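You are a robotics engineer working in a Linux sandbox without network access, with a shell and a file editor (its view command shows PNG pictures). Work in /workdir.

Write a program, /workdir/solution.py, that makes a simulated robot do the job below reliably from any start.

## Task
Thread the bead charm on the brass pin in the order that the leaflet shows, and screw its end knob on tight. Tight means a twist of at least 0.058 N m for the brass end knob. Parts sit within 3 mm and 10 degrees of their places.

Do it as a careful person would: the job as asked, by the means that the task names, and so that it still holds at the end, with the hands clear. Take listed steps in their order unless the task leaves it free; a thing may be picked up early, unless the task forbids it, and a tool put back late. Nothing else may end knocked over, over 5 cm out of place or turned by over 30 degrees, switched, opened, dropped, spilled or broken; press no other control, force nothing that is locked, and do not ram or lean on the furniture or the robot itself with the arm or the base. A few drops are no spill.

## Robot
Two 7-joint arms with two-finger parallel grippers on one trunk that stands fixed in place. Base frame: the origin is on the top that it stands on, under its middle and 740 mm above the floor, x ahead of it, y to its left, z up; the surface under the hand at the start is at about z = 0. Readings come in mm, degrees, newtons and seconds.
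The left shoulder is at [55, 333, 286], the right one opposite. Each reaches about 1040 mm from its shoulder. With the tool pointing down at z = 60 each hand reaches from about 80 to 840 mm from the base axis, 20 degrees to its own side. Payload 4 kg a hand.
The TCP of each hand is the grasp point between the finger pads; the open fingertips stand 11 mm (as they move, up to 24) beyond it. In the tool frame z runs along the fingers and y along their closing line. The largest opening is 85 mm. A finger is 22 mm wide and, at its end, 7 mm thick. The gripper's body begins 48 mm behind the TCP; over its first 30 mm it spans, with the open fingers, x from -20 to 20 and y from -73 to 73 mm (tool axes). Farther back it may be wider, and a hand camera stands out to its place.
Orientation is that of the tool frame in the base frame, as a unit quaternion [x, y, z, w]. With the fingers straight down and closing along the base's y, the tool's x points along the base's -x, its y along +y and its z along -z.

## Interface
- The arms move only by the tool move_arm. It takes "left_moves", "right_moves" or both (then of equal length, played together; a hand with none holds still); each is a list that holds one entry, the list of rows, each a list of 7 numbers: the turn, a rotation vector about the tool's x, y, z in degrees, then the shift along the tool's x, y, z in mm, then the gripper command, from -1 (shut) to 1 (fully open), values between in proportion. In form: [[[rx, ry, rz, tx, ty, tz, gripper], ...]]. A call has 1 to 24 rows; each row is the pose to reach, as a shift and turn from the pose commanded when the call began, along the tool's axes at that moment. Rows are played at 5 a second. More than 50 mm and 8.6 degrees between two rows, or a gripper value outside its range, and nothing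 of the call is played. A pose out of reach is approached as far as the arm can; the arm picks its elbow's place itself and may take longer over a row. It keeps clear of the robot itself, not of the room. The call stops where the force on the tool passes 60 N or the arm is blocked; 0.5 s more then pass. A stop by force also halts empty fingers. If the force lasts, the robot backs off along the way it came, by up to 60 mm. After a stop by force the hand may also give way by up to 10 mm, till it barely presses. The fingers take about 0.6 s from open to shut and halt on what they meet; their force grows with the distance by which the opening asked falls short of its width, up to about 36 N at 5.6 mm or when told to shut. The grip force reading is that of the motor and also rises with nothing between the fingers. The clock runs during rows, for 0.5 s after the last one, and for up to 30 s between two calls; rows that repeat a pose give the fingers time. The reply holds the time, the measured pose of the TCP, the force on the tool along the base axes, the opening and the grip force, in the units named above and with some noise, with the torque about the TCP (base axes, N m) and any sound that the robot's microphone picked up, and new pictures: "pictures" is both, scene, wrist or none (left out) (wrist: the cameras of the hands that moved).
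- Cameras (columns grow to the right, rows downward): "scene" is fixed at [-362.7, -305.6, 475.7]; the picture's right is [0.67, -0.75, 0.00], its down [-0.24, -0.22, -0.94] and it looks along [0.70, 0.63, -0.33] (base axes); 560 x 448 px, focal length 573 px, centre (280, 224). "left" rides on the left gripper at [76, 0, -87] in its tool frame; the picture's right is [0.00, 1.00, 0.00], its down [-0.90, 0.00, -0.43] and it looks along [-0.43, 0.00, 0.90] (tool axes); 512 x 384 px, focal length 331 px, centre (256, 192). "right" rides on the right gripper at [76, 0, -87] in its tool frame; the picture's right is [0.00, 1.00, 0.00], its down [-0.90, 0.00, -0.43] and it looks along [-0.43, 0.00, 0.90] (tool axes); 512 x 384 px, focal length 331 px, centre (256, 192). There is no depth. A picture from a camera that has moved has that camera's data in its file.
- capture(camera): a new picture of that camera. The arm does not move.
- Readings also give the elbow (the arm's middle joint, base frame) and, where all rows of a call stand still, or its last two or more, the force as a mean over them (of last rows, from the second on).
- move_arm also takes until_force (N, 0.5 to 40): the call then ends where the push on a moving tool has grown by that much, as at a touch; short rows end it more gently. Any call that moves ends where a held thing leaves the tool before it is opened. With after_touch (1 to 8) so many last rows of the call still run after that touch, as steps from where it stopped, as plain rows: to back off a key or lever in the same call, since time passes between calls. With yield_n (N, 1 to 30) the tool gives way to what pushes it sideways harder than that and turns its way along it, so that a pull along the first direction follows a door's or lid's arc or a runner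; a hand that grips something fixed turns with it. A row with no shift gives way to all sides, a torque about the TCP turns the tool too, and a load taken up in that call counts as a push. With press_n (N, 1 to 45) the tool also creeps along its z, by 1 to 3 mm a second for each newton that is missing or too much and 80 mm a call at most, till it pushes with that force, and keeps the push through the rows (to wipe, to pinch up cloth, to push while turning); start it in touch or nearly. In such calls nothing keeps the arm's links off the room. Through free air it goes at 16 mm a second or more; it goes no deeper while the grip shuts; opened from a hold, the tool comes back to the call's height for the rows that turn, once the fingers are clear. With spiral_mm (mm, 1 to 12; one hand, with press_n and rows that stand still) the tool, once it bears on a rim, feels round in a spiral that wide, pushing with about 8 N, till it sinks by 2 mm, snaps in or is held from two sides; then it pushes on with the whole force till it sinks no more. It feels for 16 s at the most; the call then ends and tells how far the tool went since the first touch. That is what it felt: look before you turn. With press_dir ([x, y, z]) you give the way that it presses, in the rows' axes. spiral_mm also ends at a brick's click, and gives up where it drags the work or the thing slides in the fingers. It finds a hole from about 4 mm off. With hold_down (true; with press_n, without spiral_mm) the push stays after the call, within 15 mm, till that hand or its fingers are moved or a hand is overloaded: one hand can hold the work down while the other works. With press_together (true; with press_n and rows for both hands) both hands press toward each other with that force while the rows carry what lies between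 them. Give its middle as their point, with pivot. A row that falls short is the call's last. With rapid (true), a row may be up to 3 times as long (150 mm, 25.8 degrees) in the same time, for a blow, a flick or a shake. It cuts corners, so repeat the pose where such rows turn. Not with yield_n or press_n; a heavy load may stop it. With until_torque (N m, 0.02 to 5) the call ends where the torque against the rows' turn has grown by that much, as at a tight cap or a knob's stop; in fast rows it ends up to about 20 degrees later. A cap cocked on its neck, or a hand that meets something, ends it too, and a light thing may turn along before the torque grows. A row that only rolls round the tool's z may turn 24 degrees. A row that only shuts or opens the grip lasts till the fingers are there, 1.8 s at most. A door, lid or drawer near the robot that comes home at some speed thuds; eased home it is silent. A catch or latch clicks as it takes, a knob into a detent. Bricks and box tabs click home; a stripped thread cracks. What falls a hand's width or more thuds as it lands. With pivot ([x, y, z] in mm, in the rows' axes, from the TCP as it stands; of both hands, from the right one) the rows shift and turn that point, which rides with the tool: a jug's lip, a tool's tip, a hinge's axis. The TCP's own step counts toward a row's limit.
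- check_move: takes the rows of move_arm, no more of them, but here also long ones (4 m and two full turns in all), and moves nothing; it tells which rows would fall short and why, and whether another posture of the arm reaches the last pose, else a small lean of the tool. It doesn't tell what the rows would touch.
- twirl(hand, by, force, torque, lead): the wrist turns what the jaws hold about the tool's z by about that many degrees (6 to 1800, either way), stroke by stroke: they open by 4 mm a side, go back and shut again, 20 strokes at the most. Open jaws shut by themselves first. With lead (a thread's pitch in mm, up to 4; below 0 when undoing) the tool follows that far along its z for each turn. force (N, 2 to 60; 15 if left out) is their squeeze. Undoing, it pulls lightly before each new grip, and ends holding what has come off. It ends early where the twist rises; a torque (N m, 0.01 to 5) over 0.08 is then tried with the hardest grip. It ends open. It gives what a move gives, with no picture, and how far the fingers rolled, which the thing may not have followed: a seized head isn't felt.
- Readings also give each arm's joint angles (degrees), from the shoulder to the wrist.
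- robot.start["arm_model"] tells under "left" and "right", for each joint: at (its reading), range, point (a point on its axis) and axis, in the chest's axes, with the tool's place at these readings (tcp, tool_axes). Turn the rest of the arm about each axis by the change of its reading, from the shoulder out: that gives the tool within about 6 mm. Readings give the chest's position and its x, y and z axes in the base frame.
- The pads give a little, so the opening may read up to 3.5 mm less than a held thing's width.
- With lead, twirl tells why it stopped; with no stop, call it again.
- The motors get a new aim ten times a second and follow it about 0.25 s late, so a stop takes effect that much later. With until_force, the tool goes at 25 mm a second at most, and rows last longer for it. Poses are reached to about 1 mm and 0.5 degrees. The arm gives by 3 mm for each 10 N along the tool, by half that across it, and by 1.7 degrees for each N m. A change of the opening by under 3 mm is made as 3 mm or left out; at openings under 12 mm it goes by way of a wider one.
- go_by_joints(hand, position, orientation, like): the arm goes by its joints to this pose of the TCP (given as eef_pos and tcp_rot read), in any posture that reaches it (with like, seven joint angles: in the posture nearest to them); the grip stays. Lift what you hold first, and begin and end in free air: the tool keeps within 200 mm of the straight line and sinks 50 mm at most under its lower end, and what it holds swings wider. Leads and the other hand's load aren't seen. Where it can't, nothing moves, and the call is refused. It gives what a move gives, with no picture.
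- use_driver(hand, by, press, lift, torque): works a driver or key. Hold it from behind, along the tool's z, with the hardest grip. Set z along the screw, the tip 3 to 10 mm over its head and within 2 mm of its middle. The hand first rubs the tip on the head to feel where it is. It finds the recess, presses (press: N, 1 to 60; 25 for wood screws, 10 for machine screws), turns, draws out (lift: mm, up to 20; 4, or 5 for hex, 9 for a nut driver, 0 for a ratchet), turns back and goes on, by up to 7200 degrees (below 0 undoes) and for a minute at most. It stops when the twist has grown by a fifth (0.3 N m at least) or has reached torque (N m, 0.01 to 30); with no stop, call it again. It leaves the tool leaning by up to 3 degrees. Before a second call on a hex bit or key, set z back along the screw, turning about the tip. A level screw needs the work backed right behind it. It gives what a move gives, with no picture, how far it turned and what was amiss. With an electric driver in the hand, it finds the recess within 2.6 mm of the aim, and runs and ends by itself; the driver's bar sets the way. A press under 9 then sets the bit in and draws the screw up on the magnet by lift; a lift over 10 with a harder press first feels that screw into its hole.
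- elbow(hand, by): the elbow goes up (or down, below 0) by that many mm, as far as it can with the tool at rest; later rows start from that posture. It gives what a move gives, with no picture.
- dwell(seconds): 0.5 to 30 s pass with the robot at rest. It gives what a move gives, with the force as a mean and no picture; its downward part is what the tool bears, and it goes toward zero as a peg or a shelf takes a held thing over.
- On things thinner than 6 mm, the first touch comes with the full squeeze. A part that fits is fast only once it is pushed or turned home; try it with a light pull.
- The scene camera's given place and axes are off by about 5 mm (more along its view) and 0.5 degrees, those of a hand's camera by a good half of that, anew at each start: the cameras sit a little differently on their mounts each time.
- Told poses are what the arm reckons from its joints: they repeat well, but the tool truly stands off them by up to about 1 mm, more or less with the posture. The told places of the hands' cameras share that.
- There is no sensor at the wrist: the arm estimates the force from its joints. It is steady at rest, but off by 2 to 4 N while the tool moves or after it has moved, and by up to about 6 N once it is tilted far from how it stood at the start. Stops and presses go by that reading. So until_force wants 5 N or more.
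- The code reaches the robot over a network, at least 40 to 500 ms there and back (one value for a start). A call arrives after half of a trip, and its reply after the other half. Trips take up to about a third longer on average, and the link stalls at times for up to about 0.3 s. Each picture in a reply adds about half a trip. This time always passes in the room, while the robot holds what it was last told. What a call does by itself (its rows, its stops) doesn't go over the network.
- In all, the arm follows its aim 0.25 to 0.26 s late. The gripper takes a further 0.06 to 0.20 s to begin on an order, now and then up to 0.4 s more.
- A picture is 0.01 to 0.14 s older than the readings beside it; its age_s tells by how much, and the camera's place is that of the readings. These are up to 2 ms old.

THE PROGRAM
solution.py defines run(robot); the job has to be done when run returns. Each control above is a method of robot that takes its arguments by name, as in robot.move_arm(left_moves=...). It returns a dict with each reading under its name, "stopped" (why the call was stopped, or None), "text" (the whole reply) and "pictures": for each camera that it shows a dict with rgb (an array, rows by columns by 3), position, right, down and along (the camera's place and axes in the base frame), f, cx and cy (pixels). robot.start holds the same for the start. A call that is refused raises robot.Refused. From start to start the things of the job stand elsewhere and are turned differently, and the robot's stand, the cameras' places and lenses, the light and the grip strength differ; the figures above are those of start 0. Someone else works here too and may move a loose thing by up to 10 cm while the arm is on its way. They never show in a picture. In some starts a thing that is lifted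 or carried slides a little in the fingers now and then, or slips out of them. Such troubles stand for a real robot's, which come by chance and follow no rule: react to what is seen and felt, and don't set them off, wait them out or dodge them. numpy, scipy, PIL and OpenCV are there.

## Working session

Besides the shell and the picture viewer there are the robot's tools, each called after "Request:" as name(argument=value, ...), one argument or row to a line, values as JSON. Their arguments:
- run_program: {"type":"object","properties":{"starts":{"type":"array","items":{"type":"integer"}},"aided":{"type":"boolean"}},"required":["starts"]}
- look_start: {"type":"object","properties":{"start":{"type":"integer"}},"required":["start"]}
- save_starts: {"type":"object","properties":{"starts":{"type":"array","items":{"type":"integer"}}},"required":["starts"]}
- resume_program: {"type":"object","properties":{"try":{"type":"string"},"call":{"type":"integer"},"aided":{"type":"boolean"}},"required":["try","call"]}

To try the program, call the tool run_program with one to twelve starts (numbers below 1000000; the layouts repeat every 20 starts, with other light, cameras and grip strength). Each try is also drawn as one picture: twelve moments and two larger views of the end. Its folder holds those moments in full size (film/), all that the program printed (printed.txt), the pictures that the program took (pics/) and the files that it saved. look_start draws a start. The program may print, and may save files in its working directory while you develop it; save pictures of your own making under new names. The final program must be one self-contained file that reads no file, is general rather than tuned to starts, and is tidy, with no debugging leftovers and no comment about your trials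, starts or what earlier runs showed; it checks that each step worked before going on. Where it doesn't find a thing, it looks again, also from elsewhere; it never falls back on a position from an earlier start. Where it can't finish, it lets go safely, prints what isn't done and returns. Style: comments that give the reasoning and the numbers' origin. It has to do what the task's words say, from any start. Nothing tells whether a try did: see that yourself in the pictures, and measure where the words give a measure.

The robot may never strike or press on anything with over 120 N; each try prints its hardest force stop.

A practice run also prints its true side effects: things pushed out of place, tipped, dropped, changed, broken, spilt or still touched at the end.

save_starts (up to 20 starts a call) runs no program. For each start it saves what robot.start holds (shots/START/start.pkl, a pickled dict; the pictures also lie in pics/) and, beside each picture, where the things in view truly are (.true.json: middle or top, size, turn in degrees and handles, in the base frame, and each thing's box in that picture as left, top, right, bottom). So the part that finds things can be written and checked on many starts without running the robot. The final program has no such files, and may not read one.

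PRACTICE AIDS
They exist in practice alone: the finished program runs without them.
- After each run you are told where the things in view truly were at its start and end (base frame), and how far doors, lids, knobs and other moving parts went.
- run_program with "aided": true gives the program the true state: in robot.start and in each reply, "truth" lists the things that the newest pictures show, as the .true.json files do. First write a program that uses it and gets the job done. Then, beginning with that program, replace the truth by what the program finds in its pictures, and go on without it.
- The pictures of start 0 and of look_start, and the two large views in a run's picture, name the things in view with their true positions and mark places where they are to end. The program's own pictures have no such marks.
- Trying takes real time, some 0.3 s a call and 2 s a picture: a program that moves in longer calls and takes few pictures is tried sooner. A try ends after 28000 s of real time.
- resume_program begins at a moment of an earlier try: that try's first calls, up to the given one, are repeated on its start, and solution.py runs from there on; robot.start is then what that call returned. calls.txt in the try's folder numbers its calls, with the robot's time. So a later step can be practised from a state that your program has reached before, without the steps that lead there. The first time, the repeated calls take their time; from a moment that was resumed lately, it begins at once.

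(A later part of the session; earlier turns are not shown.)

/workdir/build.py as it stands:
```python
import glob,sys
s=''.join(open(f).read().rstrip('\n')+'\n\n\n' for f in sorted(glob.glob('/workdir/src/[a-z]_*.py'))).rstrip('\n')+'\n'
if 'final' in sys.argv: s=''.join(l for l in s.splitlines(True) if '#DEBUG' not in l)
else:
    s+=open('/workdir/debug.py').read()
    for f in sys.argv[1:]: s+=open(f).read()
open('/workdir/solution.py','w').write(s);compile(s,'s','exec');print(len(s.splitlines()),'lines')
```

```bash
cd /workdir && python3 build.py final && awk 'length>105{print FILENAME":"FNR": "length": "$0}' src/*.py | grep -v DEBUG; python3 -m pyflakes solution.py; python3 -m pycodestyle --max-line-length=110 solution.py | head
```

```text
1469 lines
src/b_arm.py:14: 106: RIGHT_PARKED = np.array([-22.0, 29, 13, 120, 112, -99, -27])    # the hand nearly level, its camera on top
src/c_bench.py:82: 114:         return sum(p.kind is part.kind and np.linalg.norm(p.centre - part.centre) < 10 for p in self.mistakes) > 1
src/c_bench.py:110: 108:                 and all(beside(board, view.level(spot, z)) > 0 for board in self.foreign for z in (10, 70)))
src/c_bench.py:131: 107:         near = np.linalg.norm(balls[:, :2] - part.centre[:2], axis=1) < np.where(balls[:, 2] > 20, 200, 80)
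src/c_bench.py:150: 109:         local = np.float32((balls[None, :, :3] - poses[:, None, :3]) @ orientation(poses[:, 3], poses[:, 4]))
src/c_bench.py:177: 107:                                   self.wall - points[:, 3, 1] - 80, self.wall - own[:, :-3, 1].max(1) - 62,
src/c_bench.py:185: 117:         gaps += [np.linalg.norm(spots - p.centre[:2], axis=1) - 12 for name, p in self.parts.items() if name != skip]
src/c_bench.py:186: 114:         gaps += [np.linalg.norm(spots - self.pin, axis=1) - 70, self.leaflet_x(spots[:, 1], 0) - 25 - spots[:, 0],
src/d_sight.py:46: 110:          "knob": np.interp(h, [-1, -0.7, 0.4, 0.7, 0.85, 0.95, 1], [0.64, 0.98, 0.99, 0.82, 0.62, 0.38, 0.1])}
src/d_sight.py:189: 117:     points = centres[:, None, None] + KNOB.radius * normals + axes[:, None, None] * np.arange(-5, 3.0)[:, None, None]
src/d_sight.py:238: 106:     return part._replace(score=part.score - 0.04 * mismatch(colour_of(view, part), part.kind.colour) ** 2)
src/d_sight.py:316: 107:     xs, slants, ys = pin[0] + np.arange(90.0, 320), np.arange(-0.15, 0.151, 0.01), np.arange(-150.0, 90, 5)
src/d_sight.py:322: 111:         step = np.clip(paper[..., 0] - bench[..., 0], 0, 0.5) * (np.hypot(paper[..., 1], paper[..., 2]) < 0.12)
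src/d_sight.py:354: 107:     up, y = np.moveaxis(lattice(np.arange(-10, 110, 0.5), bench.pin[1] + np.arange(-250, 260, 0.5)), -1, 0)
src/d_sight.py:404: 108:             if best.score > rival and not bench.is_disproved(best) and bench.may_lie(view, best.centre, -2):
src/e_plan.py:67: 107:     yaws = within_wrist(arm, part.centre, np.degrees(np.arctan2(axis[1], axis[0])) + np.arange(0, 360, 10))
src/f_job.py:12: 106: LOOKS = [(60, 0, 270, -25), (60, 0, 180, -25), (60, 0, 90, -25), (60, -170, 90, -25), (-40, -150, 180, 0),
src/f_job.py:53: 112:             return np.array([twist + azimuth, lean, twist, 107 - lean * np.cos(np.radians(twist)), 0, 73, roll])
src/f_job.py:91: 110:         if self.bench.leaflet and not left.can_follow(way(self.bench, left.pose, pose)[None], left.joints)[0]:
src/f_job.py:92: 109:             if not left.can_follow(way(self.bench, left.pose_in(LEFT_LOOKING), pose)[None], LEFT_LOOKING)[0]:
src/f_job.py:166: 108:             if part.kind not in self.done and (not known or moved and part.score > min(CLEAR, known.score)):
src/f_job.py:328: 107:             # From the side a shaded part's flanks merge with the pads, so that view gives its height only.
src/f_job.py:335: 106:             if abs(skew - usual) < 1.5 and abs(tip[2] - PIN_TOP) < 5 and min(near.score, far.score) > 0.3:
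src/f_job.py:505: 107:         undone = [kind.name for kind in job.order if kind not in job.done] if job.order else ["everything"]
python3.13: No module named pyflakes
python3.13: No module named pycodestyle
```

```bash
cd /workdir && wc -l src/*.py && cat src/a_head.py src/b_arm.py
```

```text
   25 src/a_head.py
  174 src/b_arm.py
  190 src/c_bench.py
  431 src/d_sight.py
  147 src/e_plan.py
  513 src/f_job.py
 1480 total
"""Thread the bead charm on the brass pin and screw its end knob on.

Lengths are in mm and angles in degrees, in the base frame unless said otherwise.
"""
from collections import namedtuple
from itertools import combinations

import cv2
import numpy as np
from scipy.spatial.transform import Rotation

UP = np.array([0.0, 0.0, 1.0])


class GiveUp(Exception):
    """The job cannot go on; the message says why."""


class Retry(Exception):
    """One attempt failed, and another may work; the message says why."""


def unit(v):
    return v / np.linalg.norm(v, axis=-1, keepdims=True)


# ----------------------------------------------------------------------------- arms
# A hand's pose is (x, y, z, yaw, tilt), with the closing line always level. At yaw 0
# the camera is on the -x side; a positive tilt leans the hand over to the camera's side.

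# Postures, as joint angles. An arm starts out from one of its homes: drawn in, the hand pointing
# down, and the elbow ahead, to the right or to the left, where it will stay as the arm reaches out.
HOMES = {"left": np.array([[12.0, 15, -10, 92, 3, 73, -22], [44, 16, 30, 90, -8, 76, -13],
                           [-17, 18, -48, 87, 13, 81, -32]]),
         "right": np.array([[57.0, 15, 15, 92, -4, 74, 4], [29, 16, -20, 91, 5, 74, -5],
                            [80, 17, 44, 88, -12, 80, 10]])}
LEFT_LOOKING = np.array([-23.0, -23, -34, 121, -10, 54, -8])    # leaning back, away from the wall
LEFT_ALOFT = np.array([0.0, -30, 0, 60, 0, 60, 0])      # leaning back, to make room for the right arm
RIGHT_PARKED = np.array([-22.0, 29, 13, 120, 112, -99, -27])    # the hand nearly level, its camera on top
RIGHT_TURNING = np.array([0.0, 0, 0, 125, 20, 0, 20])   # on the way there: wrist straight, arm drawn in


def orientation(yaw, tilt):
    """Tool axes (as columns) for one or many pairs of yaw and tilt."""
    a, t = np.radians(np.broadcast_arrays(yaw, tilt))
    side = np.stack([-np.cos(a), -np.sin(a), 0 * a], -1)
    y = np.stack([-np.sin(a), np.cos(a), 0 * a], -1)
    z = -np.sin(t)[..., None] * side - np.cos(t)[..., None] * UP
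    return np.stack([np.cross(y, z), y, z], -1)


def pose_of(tcp, frame, near):
    """The pose for a TCP and tool axes, with the yaw that lies within half a turn of near."""
    x, y, z = frame.T
    yaw = near + (np.degrees(np.arctan2(-y[0], y[1])) - near + 180) % 360 - 180
    return np.array([*tcp, yaw, np.degrees(np.arctan2(-x[2], -z[2]))])


def between(a, b, step=45.0, turn=8.0):
    """Poses on the straight way from a to b, spaced within a row's 50 mm and 8.6 degrees."""
    d = b - a
    n = max(np.linalg.norm(d[..., :3], axis=-1).max() / step,
            np.linalg.norm(d[..., 3:], axis=-1).max() / turn, 1.0)
    n = int(np.ceil(n))
    return [a + d * (k + 1) / n for k in range(n)]


class Arm:
    """One arm: its readings, its moves, and a model that foretells its posture."""

    def __init__(self, job, name):
        self.job, self.name = job, name
        model = job.robot.start["arm_model"][name]
        chest = np.array(job.robot.start["chest position"])
        self.at, self.limits = np.array(model["at"]), np.array(model["range"])
        self.points, self.axes = np.array(model["point"]) + chest, unit(np.array(model["axis"]))
        self.tool = np.array(model["tcp"]) + chest, np.array(model["tool_axes"]).T
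        self.grip = 1.0
        self.camera_shift, self.camera_turn = np.zeros(3), np.zeros(3)
        self.yaw = 360.0 if name == "left" else 0.0
        self.read(job.robot.start)

    def read(self, reply):
        self.tcp = np.array(reply[self.name + "_eef_pos"], float)
        self.frame = Rotation.from_quat(reply[self.name + "_tcp_rot"]).as_matrix()
        self.joints = np.array(reply[self.name + "_joint angles"], float)
        self.width = reply[self.name + "_width"]

    @property
    def pose(self):
        """The measured pose, its yaw counted on from the last one asked for."""
        return pose_of(self.tcp, self.frame, self.yaw)

    def pose_in(self, joints):
        """The pose in a posture with the hand pointing down; its yaw counts on with the wrist."""
        tcp, frame, _, _ = self.forward(joints[None])
        return pose_of(tcp[0], frame[0], (180 if self.name == "left" else -135) - joints[6])

    def forward(self, joints):
        """TCP, tool axes, joint points and joint axes for many postures at once."""
        n = len(joints)
        turn, shift = np.tile(np.eye(3), (n, 1, 1)), np.zeros((n, 3))
        own = Rotation.from_rotvec((np.radians(joints - self.at)[..., None] * self.axes)
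                                   .reshape(-1, 3)).as_matrix().reshape(n, 7, 3, 3)
        points, axes = np.empty((n, 7, 3)), np.empty((n, 7, 3))
        for k in range(7):
            points[:, k], axes[:, k] = turn @ self.points[k] + shift, turn @ self.axes[k]
            turn = turn @ own[:, k]
            shift = points[:, k] - turn @ self.points[k]
        return turn @ self.tool[0] + shift, turn @ self.tool[1], points, axes

    def solve(self, joints, poses, rounds=3):
        """Postures for these poses by the least joint motion, which is how the arm picks its
        elbow's place away from its stops; also how far each falls short, in mm."""
        joints, goal = joints.copy(), orientation(poses[:, 3], poses[:, 4])
        for k in range(rounds + 1):
            tcp, frame, points, axes = self.forward(joints)
            miss = np.c_[(poses[:, :3] - tcp) / 300,
                         Rotation.from_matrix(goal @ frame.transpose(0, 2, 1)).as_rotvec()]
            if k == rounds:
                return joints, points, 300 * np.linalg.norm(miss, axis=1)
            jac = np.concatenate([np.cross(axes, tcp[:, None] - points) / 300, axes], 2)
            gram = jac.transpose(0, 2, 1) @ jac + 1e-3 * np.eye(6)
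            step = np.degrees(jac @ np.linalg.solve(gram, miss[..., None]))[..., 0]
            joints += step / np.maximum(1, np.abs(step).max(1, keepdims=True) / 20)

    def can_follow(self, ways, joints):
        """For ways[n, waypoint, 5]: whether the arm gets along each from this posture, within
        its joints' ranges and clear of the room and of the other arm."""
        joints, last = np.tile(joints, (len(ways), 1)), ways[:, 0]
        # The elbow joint may come close to its stop; near the others the arm swings its elbow.
        spare = np.array([12, 10, 12, 1, 12, 8, 15])
        good = np.ones(len(ways), bool)
        for k in range(1, ways.shape[1]):
            for poses in between(last, ways[:, k], 60, 15):
                joints, points, short = self.solve(joints, poses)
                good &= (short < 3) & (joints > self.limits[:, 0] + spare).all(1)
                good &= (joints < self.limits[:, 1] - spare).all(1)
                # With the upper arm upright and its hinge crosswise, the elbow may dart to either side.
                good &= (np.abs(joints[:, 1]) > 10) | (np.abs(np.cos(np.radians(joints[:, 2]))) > 0.45)
                good &= self.job.bench.arm_room(poses, points, self.name) > 0
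            last = ways[:, k]
        return good

    def move(self, *poses, opening=None, step=45.0, wait=0, **options):
        """Go through these poses on straight lines; the reply tells whether it was stopped."""
        if opening is not None:
            self.grip = float(np.clip(opening / 42.5 - 1, -1, 1))
        todo, last = [], self.pose
        for pose in poses:
            todo += between(last, np.array(pose, float), step)
            last = todo[-1]
        todo += [last] * wait
        while True:
            part, todo = np.array(todo[:20]), todo[20:]
            turns = Rotation.from_matrix(self.frame.T @ orientation(part[:, 3], part[:, 4]))
            rows = np.c_[turns.as_rotvec(degrees=True), (part[:, :3] - self.tcp) @ self.frame,
                         np.full(len(part), self.grip)]
            self.yaw = part[-1, 3]
            reply = self.job.call("move_arm", **{self.name + "_moves": [rows.tolist()]}, **options)
            if reply["stopped"] or not todo:
                return reply

    def go(self, *poses, **options):
        """A move through free air, which has to arrive."""
        reply = self.move(*poses, **options)
        if reply["stopped"] or np.linalg.norm(self.tcp - np.array(poses[-1])[:3]) > 8:
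            raise Retry(f"the {self.name} arm did not get through: {reply['stopped']}")
        return reply

    def hop(self, joints, splits=2):
        """One move by the joints to a posture nearby; if no way is found, by way of the middle."""
        tcp, frame, _, _ = self.forward(joints[None])
        try:
            reply = self.job.call("go_by_joints", hand=self.name, position=tcp[0].tolist(),
                                  orientation=Rotation.from_matrix(frame[0]).as_quat().tolist(),
                                  like=joints.tolist())
        except Retry:
            if not splits:
                raise
            self.hop((self.joints + joints) / 2, splits - 1)
            return self.hop(joints, splits - 1)
        if reply["stopped"]:
            raise Retry(f"the {self.name} arm did not get through: {reply['stopped']}")

    def swing(self, *postures):
        """Go through these postures by the joints, in free air. A long move by joints may take
        a way of its own, so this goes in hops of about 45 degrees."""
        self.yaw = self.pose_in(postures[-1])[3]
        for goal in postures:
            hops = int(np.ceil(np.abs(goal - self.joints).max() / 45 - 0.05))
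            for joints in np.linspace(self.joints, goal, hops + 1)[1:]:
                self.hop(joints)

    def view(self):
        reply = self.job.call("capture", camera=self.name)
        return View(reply["pictures"][self.name], self)
```

```bash
cd /workdir && cat src/c_bench.py && cat build.py && cat ed.py
```

```text
# ----------------------------------------------------------------------------- what is in the way

# Heights over the bench, as measured from pictures of the kit.
PIN_TOP, COLLAR_TOP = 163.0, 29.0   # the pin's tip; the collar on which the beads stand
CHARM_TOP = 173.0       # the top of the knob when it is screwed home
BOARD_TOP = 11.0        # a bead board; its pegs stand 5 mm higher
PLATE_TOP, BLOCK_TOP = 7.5, 25.0    # the pin holder's two steps
LEAFLET_RUN = 0.73      # the leaflet leans back by this much for each mm of height
FINGERTIP = 24.3        # how far the nearly shut fingertips stand beyond the TCP
MAST = np.linspace([0, 0, 100], [-200, 0, 660], 12)     # points on the robot's own mast
TRAVEL = 225.0          # a TCP height at which fingers and load pass over the pin


def hand_boxes(opening):
    """The hand as boxes (low corner, high corner) in the tool frame, for y >= 0; the other
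    half is its mirror image. From the data sheet and from photographs of the hand; all but
    the fingers are 4 to 6 mm larger than life, as a margin."""
    g = opening / 2
    return np.array([
        [[-11, g, -14], [11, g + 7.5, FINGERTIP]],      # pad
        [[-9, g, -14], [9, g + 13, 18]],                # the pad's carrier
        [[-19, g - 2, -40], [19, g + 42, -9]],          # lower links
        [[-25, 0, -105], [25, 74, -36]],                # palm and upper links
        [[-44, 0, -190], [44, 44, -95]],                # body
        [[-63, 0, -125], [-30, 20, -78]],               # connector
        [[40, 0, -128], [104, 21, -78]],                # camera
        [[30, 0, -176], [86, 54, -128]],                # the wrist's own sensor housing
        [[-52, 0, -310], [52, 52, -190]],               # wrist
    ], float)


def beside(outline, points):
    """How far points lie outside a rectangle's sides, seen from above; negative inside."""
    sides = np.diff(outline[:3], axis=0)
    along = np.abs((points[..., :2] - outline.mean(0)) @ unit(sides).T)
    return (along - np.linalg.norm(sides, axis=1) / 2).max(-1)


def hand_corners(poses, opening):
    """The corners of the hand's boxes in these poses; the first 32 are those of the fingers."""
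    corners = np.array([lattice(*zip(low, high)).reshape(-1, 3) * [1, side, 1]
                        for low, high in hand_boxes(opening) for side in (-1, 1)]).reshape(-1, 3)
    return poses[:, None, :3] + corners @ orientation(poses[:, 3], poses[:, 4]).transpose(0, 2, 1)


class Bench:
    """The room round the job: the wall on the left, the leaflet ahead, and what stands between."""

    def __init__(self, arms):
        self.arms = arms
        self.pin = None                     # x, y
        self.wall = self.leaflet = None     # the wall's y; x and slant of the leaflet's foot
        self.boards, self.pegs = [], np.zeros((0, 2))   # outlines; x, y
        self.foreign = []                   # outlines of boards that carry another kit
        self.parts = {}                     # loose parts by name
        self.mistakes = []                  # sightings that led nowhere
        self.stack = COLLAR_TOP             # top of what is on the pin

    def set_boards(self, rectangles):
        """A bead board is 104 by 160 mm, with six pegs at 52 mm from each other."""
        self.boards, self.foreign, self.pegs = [], [], np.zeros((0, 2))
        for middle, sides, turn in rectangles:
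            if sides[0] > sides[1]:
                sides, turn = sides[::-1], turn + 90
            if np.abs(np.subtract(sides, (104, 160))).max() < 14:
                self.boards.append(cv2.boxPoints((middle, (104, 160), turn)))
                for size in ((52, 104), (52, 0)):
                    self.pegs = np.r_[self.pegs, cv2.boxPoints((middle, size, turn))]
            else:
                self.boards.append(cv2.boxPoints((middle, sides, turn)))
                if abs(middle[1] - self.pin[1]) > 250:
                    self.foreign.append(self.boards[-1])

    def forget(self, part):
        """Strike a part off the map. A faint sighting is disproved by that, and a clear one by
        the second time, since the first time the part may just have been moved."""
        del self.parts[part.kind.name]
        self.mistakes += [part] * (1 if part.score > CLEAR else 2)

    def is_disproved(self, part):
        return sum(p.kind is part.kind and np.linalg.norm(p.centre - part.centre) < 10 for p in self.mistakes) > 1

    def leaflet_x(self, y, z):
        return self.leaflet[0] + self.leaflet[1] * (y - self.pin[1]) + LEAFLET_RUN * z

    def solids(self):
        """The boards and the holder's two steps, as (outline, top)."""
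        steps = [(cv2.boxPoints((tuple(self.pin), sides, 0)), top)
                 for sides, top in (((48, 67), BLOCK_TOP), ((48, 97), PLATE_TOP))]
        return steps + [(board, BOARD_TOP) for board in self.boards]

    def support(self, spot):
        """Height of the surface on which a part with its centre at this place stands."""
        return max([top for outline, top in self.solids() if beside(outline, spot) < 1.5], default=0.0)

    def settle(self, view, part):
        """Move a part along the line of sight, down to the first surface that would carry it."""
        for z in (BLOCK_TOP, BOARD_TOP, PLATE_TOP, 0.0):
            centre = view.level(part.centre, z + rest_height(part.kind, part.axis))
            if self.support(centre) >= z:
                return part._replace(centre=centre)

    def may_lie(self, view, spot, margin):
        """Whether what shows at this spot may be a loose part, and is not on the leaflet, on
        the wall, on the pin or on another kit's board."""
        heights = np.arange(BLOCK_TOP, self.stack + 1, 2.0)
        return (spot[0] < self.leaflet_x(spot[1], 0) + margin and spot[1] < self.wall + 5 + margin
                and all(np.linalg.norm(view.level(spot, z)[:2] - self.pin) > 12 for z in heights)
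                and all(beside(board, view.level(spot, z)) > 0 for board in self.foreign for z in (10, 70)))

    def obstacles(self, part, solids):
        """Balls (x, y, z, radius) that stand for the things round a part."""
        z = np.arange(BLOCK_TOP, PIN_TOP + 1, 4.0)
        balls = [np.c_[np.tile(self.pin, (len(z), 1)), z, np.where(z < self.stack, 13.0, 4.0)],
                 [[self.pin[0], self.pin[1] + dy, PLATE_TOP - 1, 4.0] for dy in (-41, 41)],     # screws
                 np.c_[self.pegs, np.tile([BOARD_TOP + 3.5, 2.0], (len(self.pegs), 1))],
                 # The hand comes straight down, so the room under a part is of no use to it.
                 [[*(p.centre - down * UP), p.kind.radius + 1] for p in self.parts.values()
                  for down in (0, 8) if np.linalg.norm(p.centre - part.centre) > 12]]
        for outline, top in solids:         # their top edges and their upright ones
            for a, b in zip(outline, np.roll(outline, 1, 0)):
                edge = np.linspace(a, b, int(np.linalg.norm(b - a) / 3) + 2)
                balls.append(np.c_[edge, np.tile([top, 0.0], (len(edge), 1))])
                balls.append([[*a, z, 0.0] for z in np.arange(0, top, 3)])
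        for outline in self.foreign:        # whatever stands there is taken as 90 mm high
            spots = lattice(*[np.arange(a, b, 15) for a, b in zip(outline.min(0), outline.max(0))])
            balls.append([[*xy, 70.0, 20.0] for xy in spots[beside(outline, spots) < -30]])
        balls = np.concatenate([np.reshape(b, (-1, 4)) for b in balls])
        # Only the fingers come down to low things; tall ones count within the camera's sweep.
        near = np.linalg.norm(balls[:, :2] - part.centre[:2], axis=1) < np.where(balls[:, 2] > 20, 200, 80)
        # The robot's own feet: the two arms' columns, and the trunk with its plate.
        feet = [[*arm.points[0, :2], z, 58.0] for arm in self.arms.values() for z in range(0, 330, 30)]
        return np.r_[balls[near], feet, [[x, 0, z, 55.0] for x in (0, 45) for z in (30, 80)]]

    def plane_room(self, corners):
        """The least gap from the hand to the wall, the leaflet and, its fingers apart, the boards."""
        x, y, z = corners.transpose(2, 0, 1)
        gap = np.minimum(self.wall - y, (self.leaflet_x(y, z) - x) / np.hypot(1, LEAFLET_RUN))
        return np.minimum(gap.min(1), z[:, 32:].min(1) - BOARD_TOP)

    def hand_room(self, poses, opening, part):
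        """The least gap between the hand and anything else, for many poses round a part."""
        solids = [(outline, top) for outline, top in self.solids() if top > self.support(part.centre)]
        corners = hand_corners(poses, opening)
        room = self.plane_room(corners)
        for outline, top in solids:
            room = np.minimum(room, np.maximum(beside(outline, corners), corners[..., 2] - top).min(1))
        balls = self.obstacles(part, solids).astype(np.float32)
        local = np.float32((balls[None, :, :3] - poses[:, None, :3]) @ orientation(poses[:, 3], poses[:, 4]))
        local[..., 1] = np.abs(local[..., 1])
        for low, high in np.float32(hand_boxes(opening)):
            out = np.maximum(low - local, local - high)
            gap = np.linalg.norm(np.maximum(out, 0), axis=2) + np.minimum(out.max(2), 0)
            room = np.minimum(room, (gap - balls[:, 3]).min(1))
        return room

    def arm_room(self, poses, points, name):
        """The least gap of an arm, its links as balls of 60 mm, to the room and the robot."""
        def chain(p, tcp, frames):
            t = np.linspace(0, 1, 5)[:, None]
            links = [p[:, a, None] * (1 - t) + p[:, b, None] * t for a, b in ((2, 3), (3, 5), (5, 6))]
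            hand = np.array([[0, 0, -20], [0, 0, -80], [50, 0, -110]]) @ frames.transpose(0, 2, 1)
            return np.concatenate(links + [tcp[:, None] + hand], 1)

        def apart(these, those):
            return np.linalg.norm(these[:, :, None] - those, axis=3).min((1, 2))

        # While one arm works, the other one is out of its way.
        other, resting = ("right", RIGHT_PARKED) if name == "left" else ("left", LEFT_ALOFT)
        tcp, frames, joints, _ = self.arms[other].forward(resting[None])
        own = chain(points, poses[:, :3], orientation(poses[:, 3], poses[:, 4]))
        # Near the mast the arm would dodge with its elbow, which could send that into the wall.
        # The elbow's foretold place is good to about 20 mm, the wrist's is exact.
        return np.minimum.reduce([apart(own, np.r_[chain(joints, tcp, frames)[0], joints[0, :2]]) - 125,
                                  apart(own, MAST) - 145,
                                  self.wall - points[:, 3, 1] - 80, self.wall - own[:, :-3, 1].max(1) - 62,
                                  self.plane_room(hand_corners(poses, 24))])

    def free_spot(self, skip):
        """A bare place, far from everything, where the left hand can come straight down."""
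        spots = self.pin + lattice(np.arange(-180.0, 200, 10), np.arange(-270.0, 150, 10)).reshape(-1, 2)
        from_base = np.linalg.norm(spots - self.arms["left"].points[0, :2], axis=1)
        gaps = [beside(board, spots) for board in self.boards]
        gaps += [np.linalg.norm(spots - p.centre[:2], axis=1) - 12 for name, p in self.parts.items() if name != skip]
        gaps += [np.linalg.norm(spots - self.pin, axis=1) - 70, self.leaflet_x(spots[:, 1], 0) - 25 - spots[:, 0],
                 from_base - 240, 600 - from_base, spots[:, 0] - 130]
        return spots[np.min(gaps, axis=0).argmax()]


import glob,sys
s=''.join(open(f).read().rstrip('\n')+'\n\n\n' for f in sorted(glob.glob('/workdir/src/[a-z]_*.py'))).rstrip('\n')+'\n'
if 'final' in sys.argv: s=''.join(l for l in s.splitlines(True) if '#DEBUG' not in l)
else:
    s+=open('/workdir/debug.py').read()
    for f in sys.argv[1:]: s+=open(f).read()
open('/workdir/solution.py','w').write(s);compile(s,'s','exec');print(len(s.splitlines()),'lines')
def sub(f,a,b,n=1):
    s=open(f).read();assert s.count(a)>=1,(f,a);open(f,'w').write(s.replace(a,b) if n==0 else s.replace(a,b,n))
def cut(f,a,b,new):
    s=open(f).read();i=s.index(a);j=s.index(b,i);open(f,'w').write(s[:i]+new+s[j:])
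A,B,C,D,E,F='src/a_head.py src/b_arm.py src/c_bench.py src/d_sight.py src/e_plan.py src/f_job.py'.split()
```

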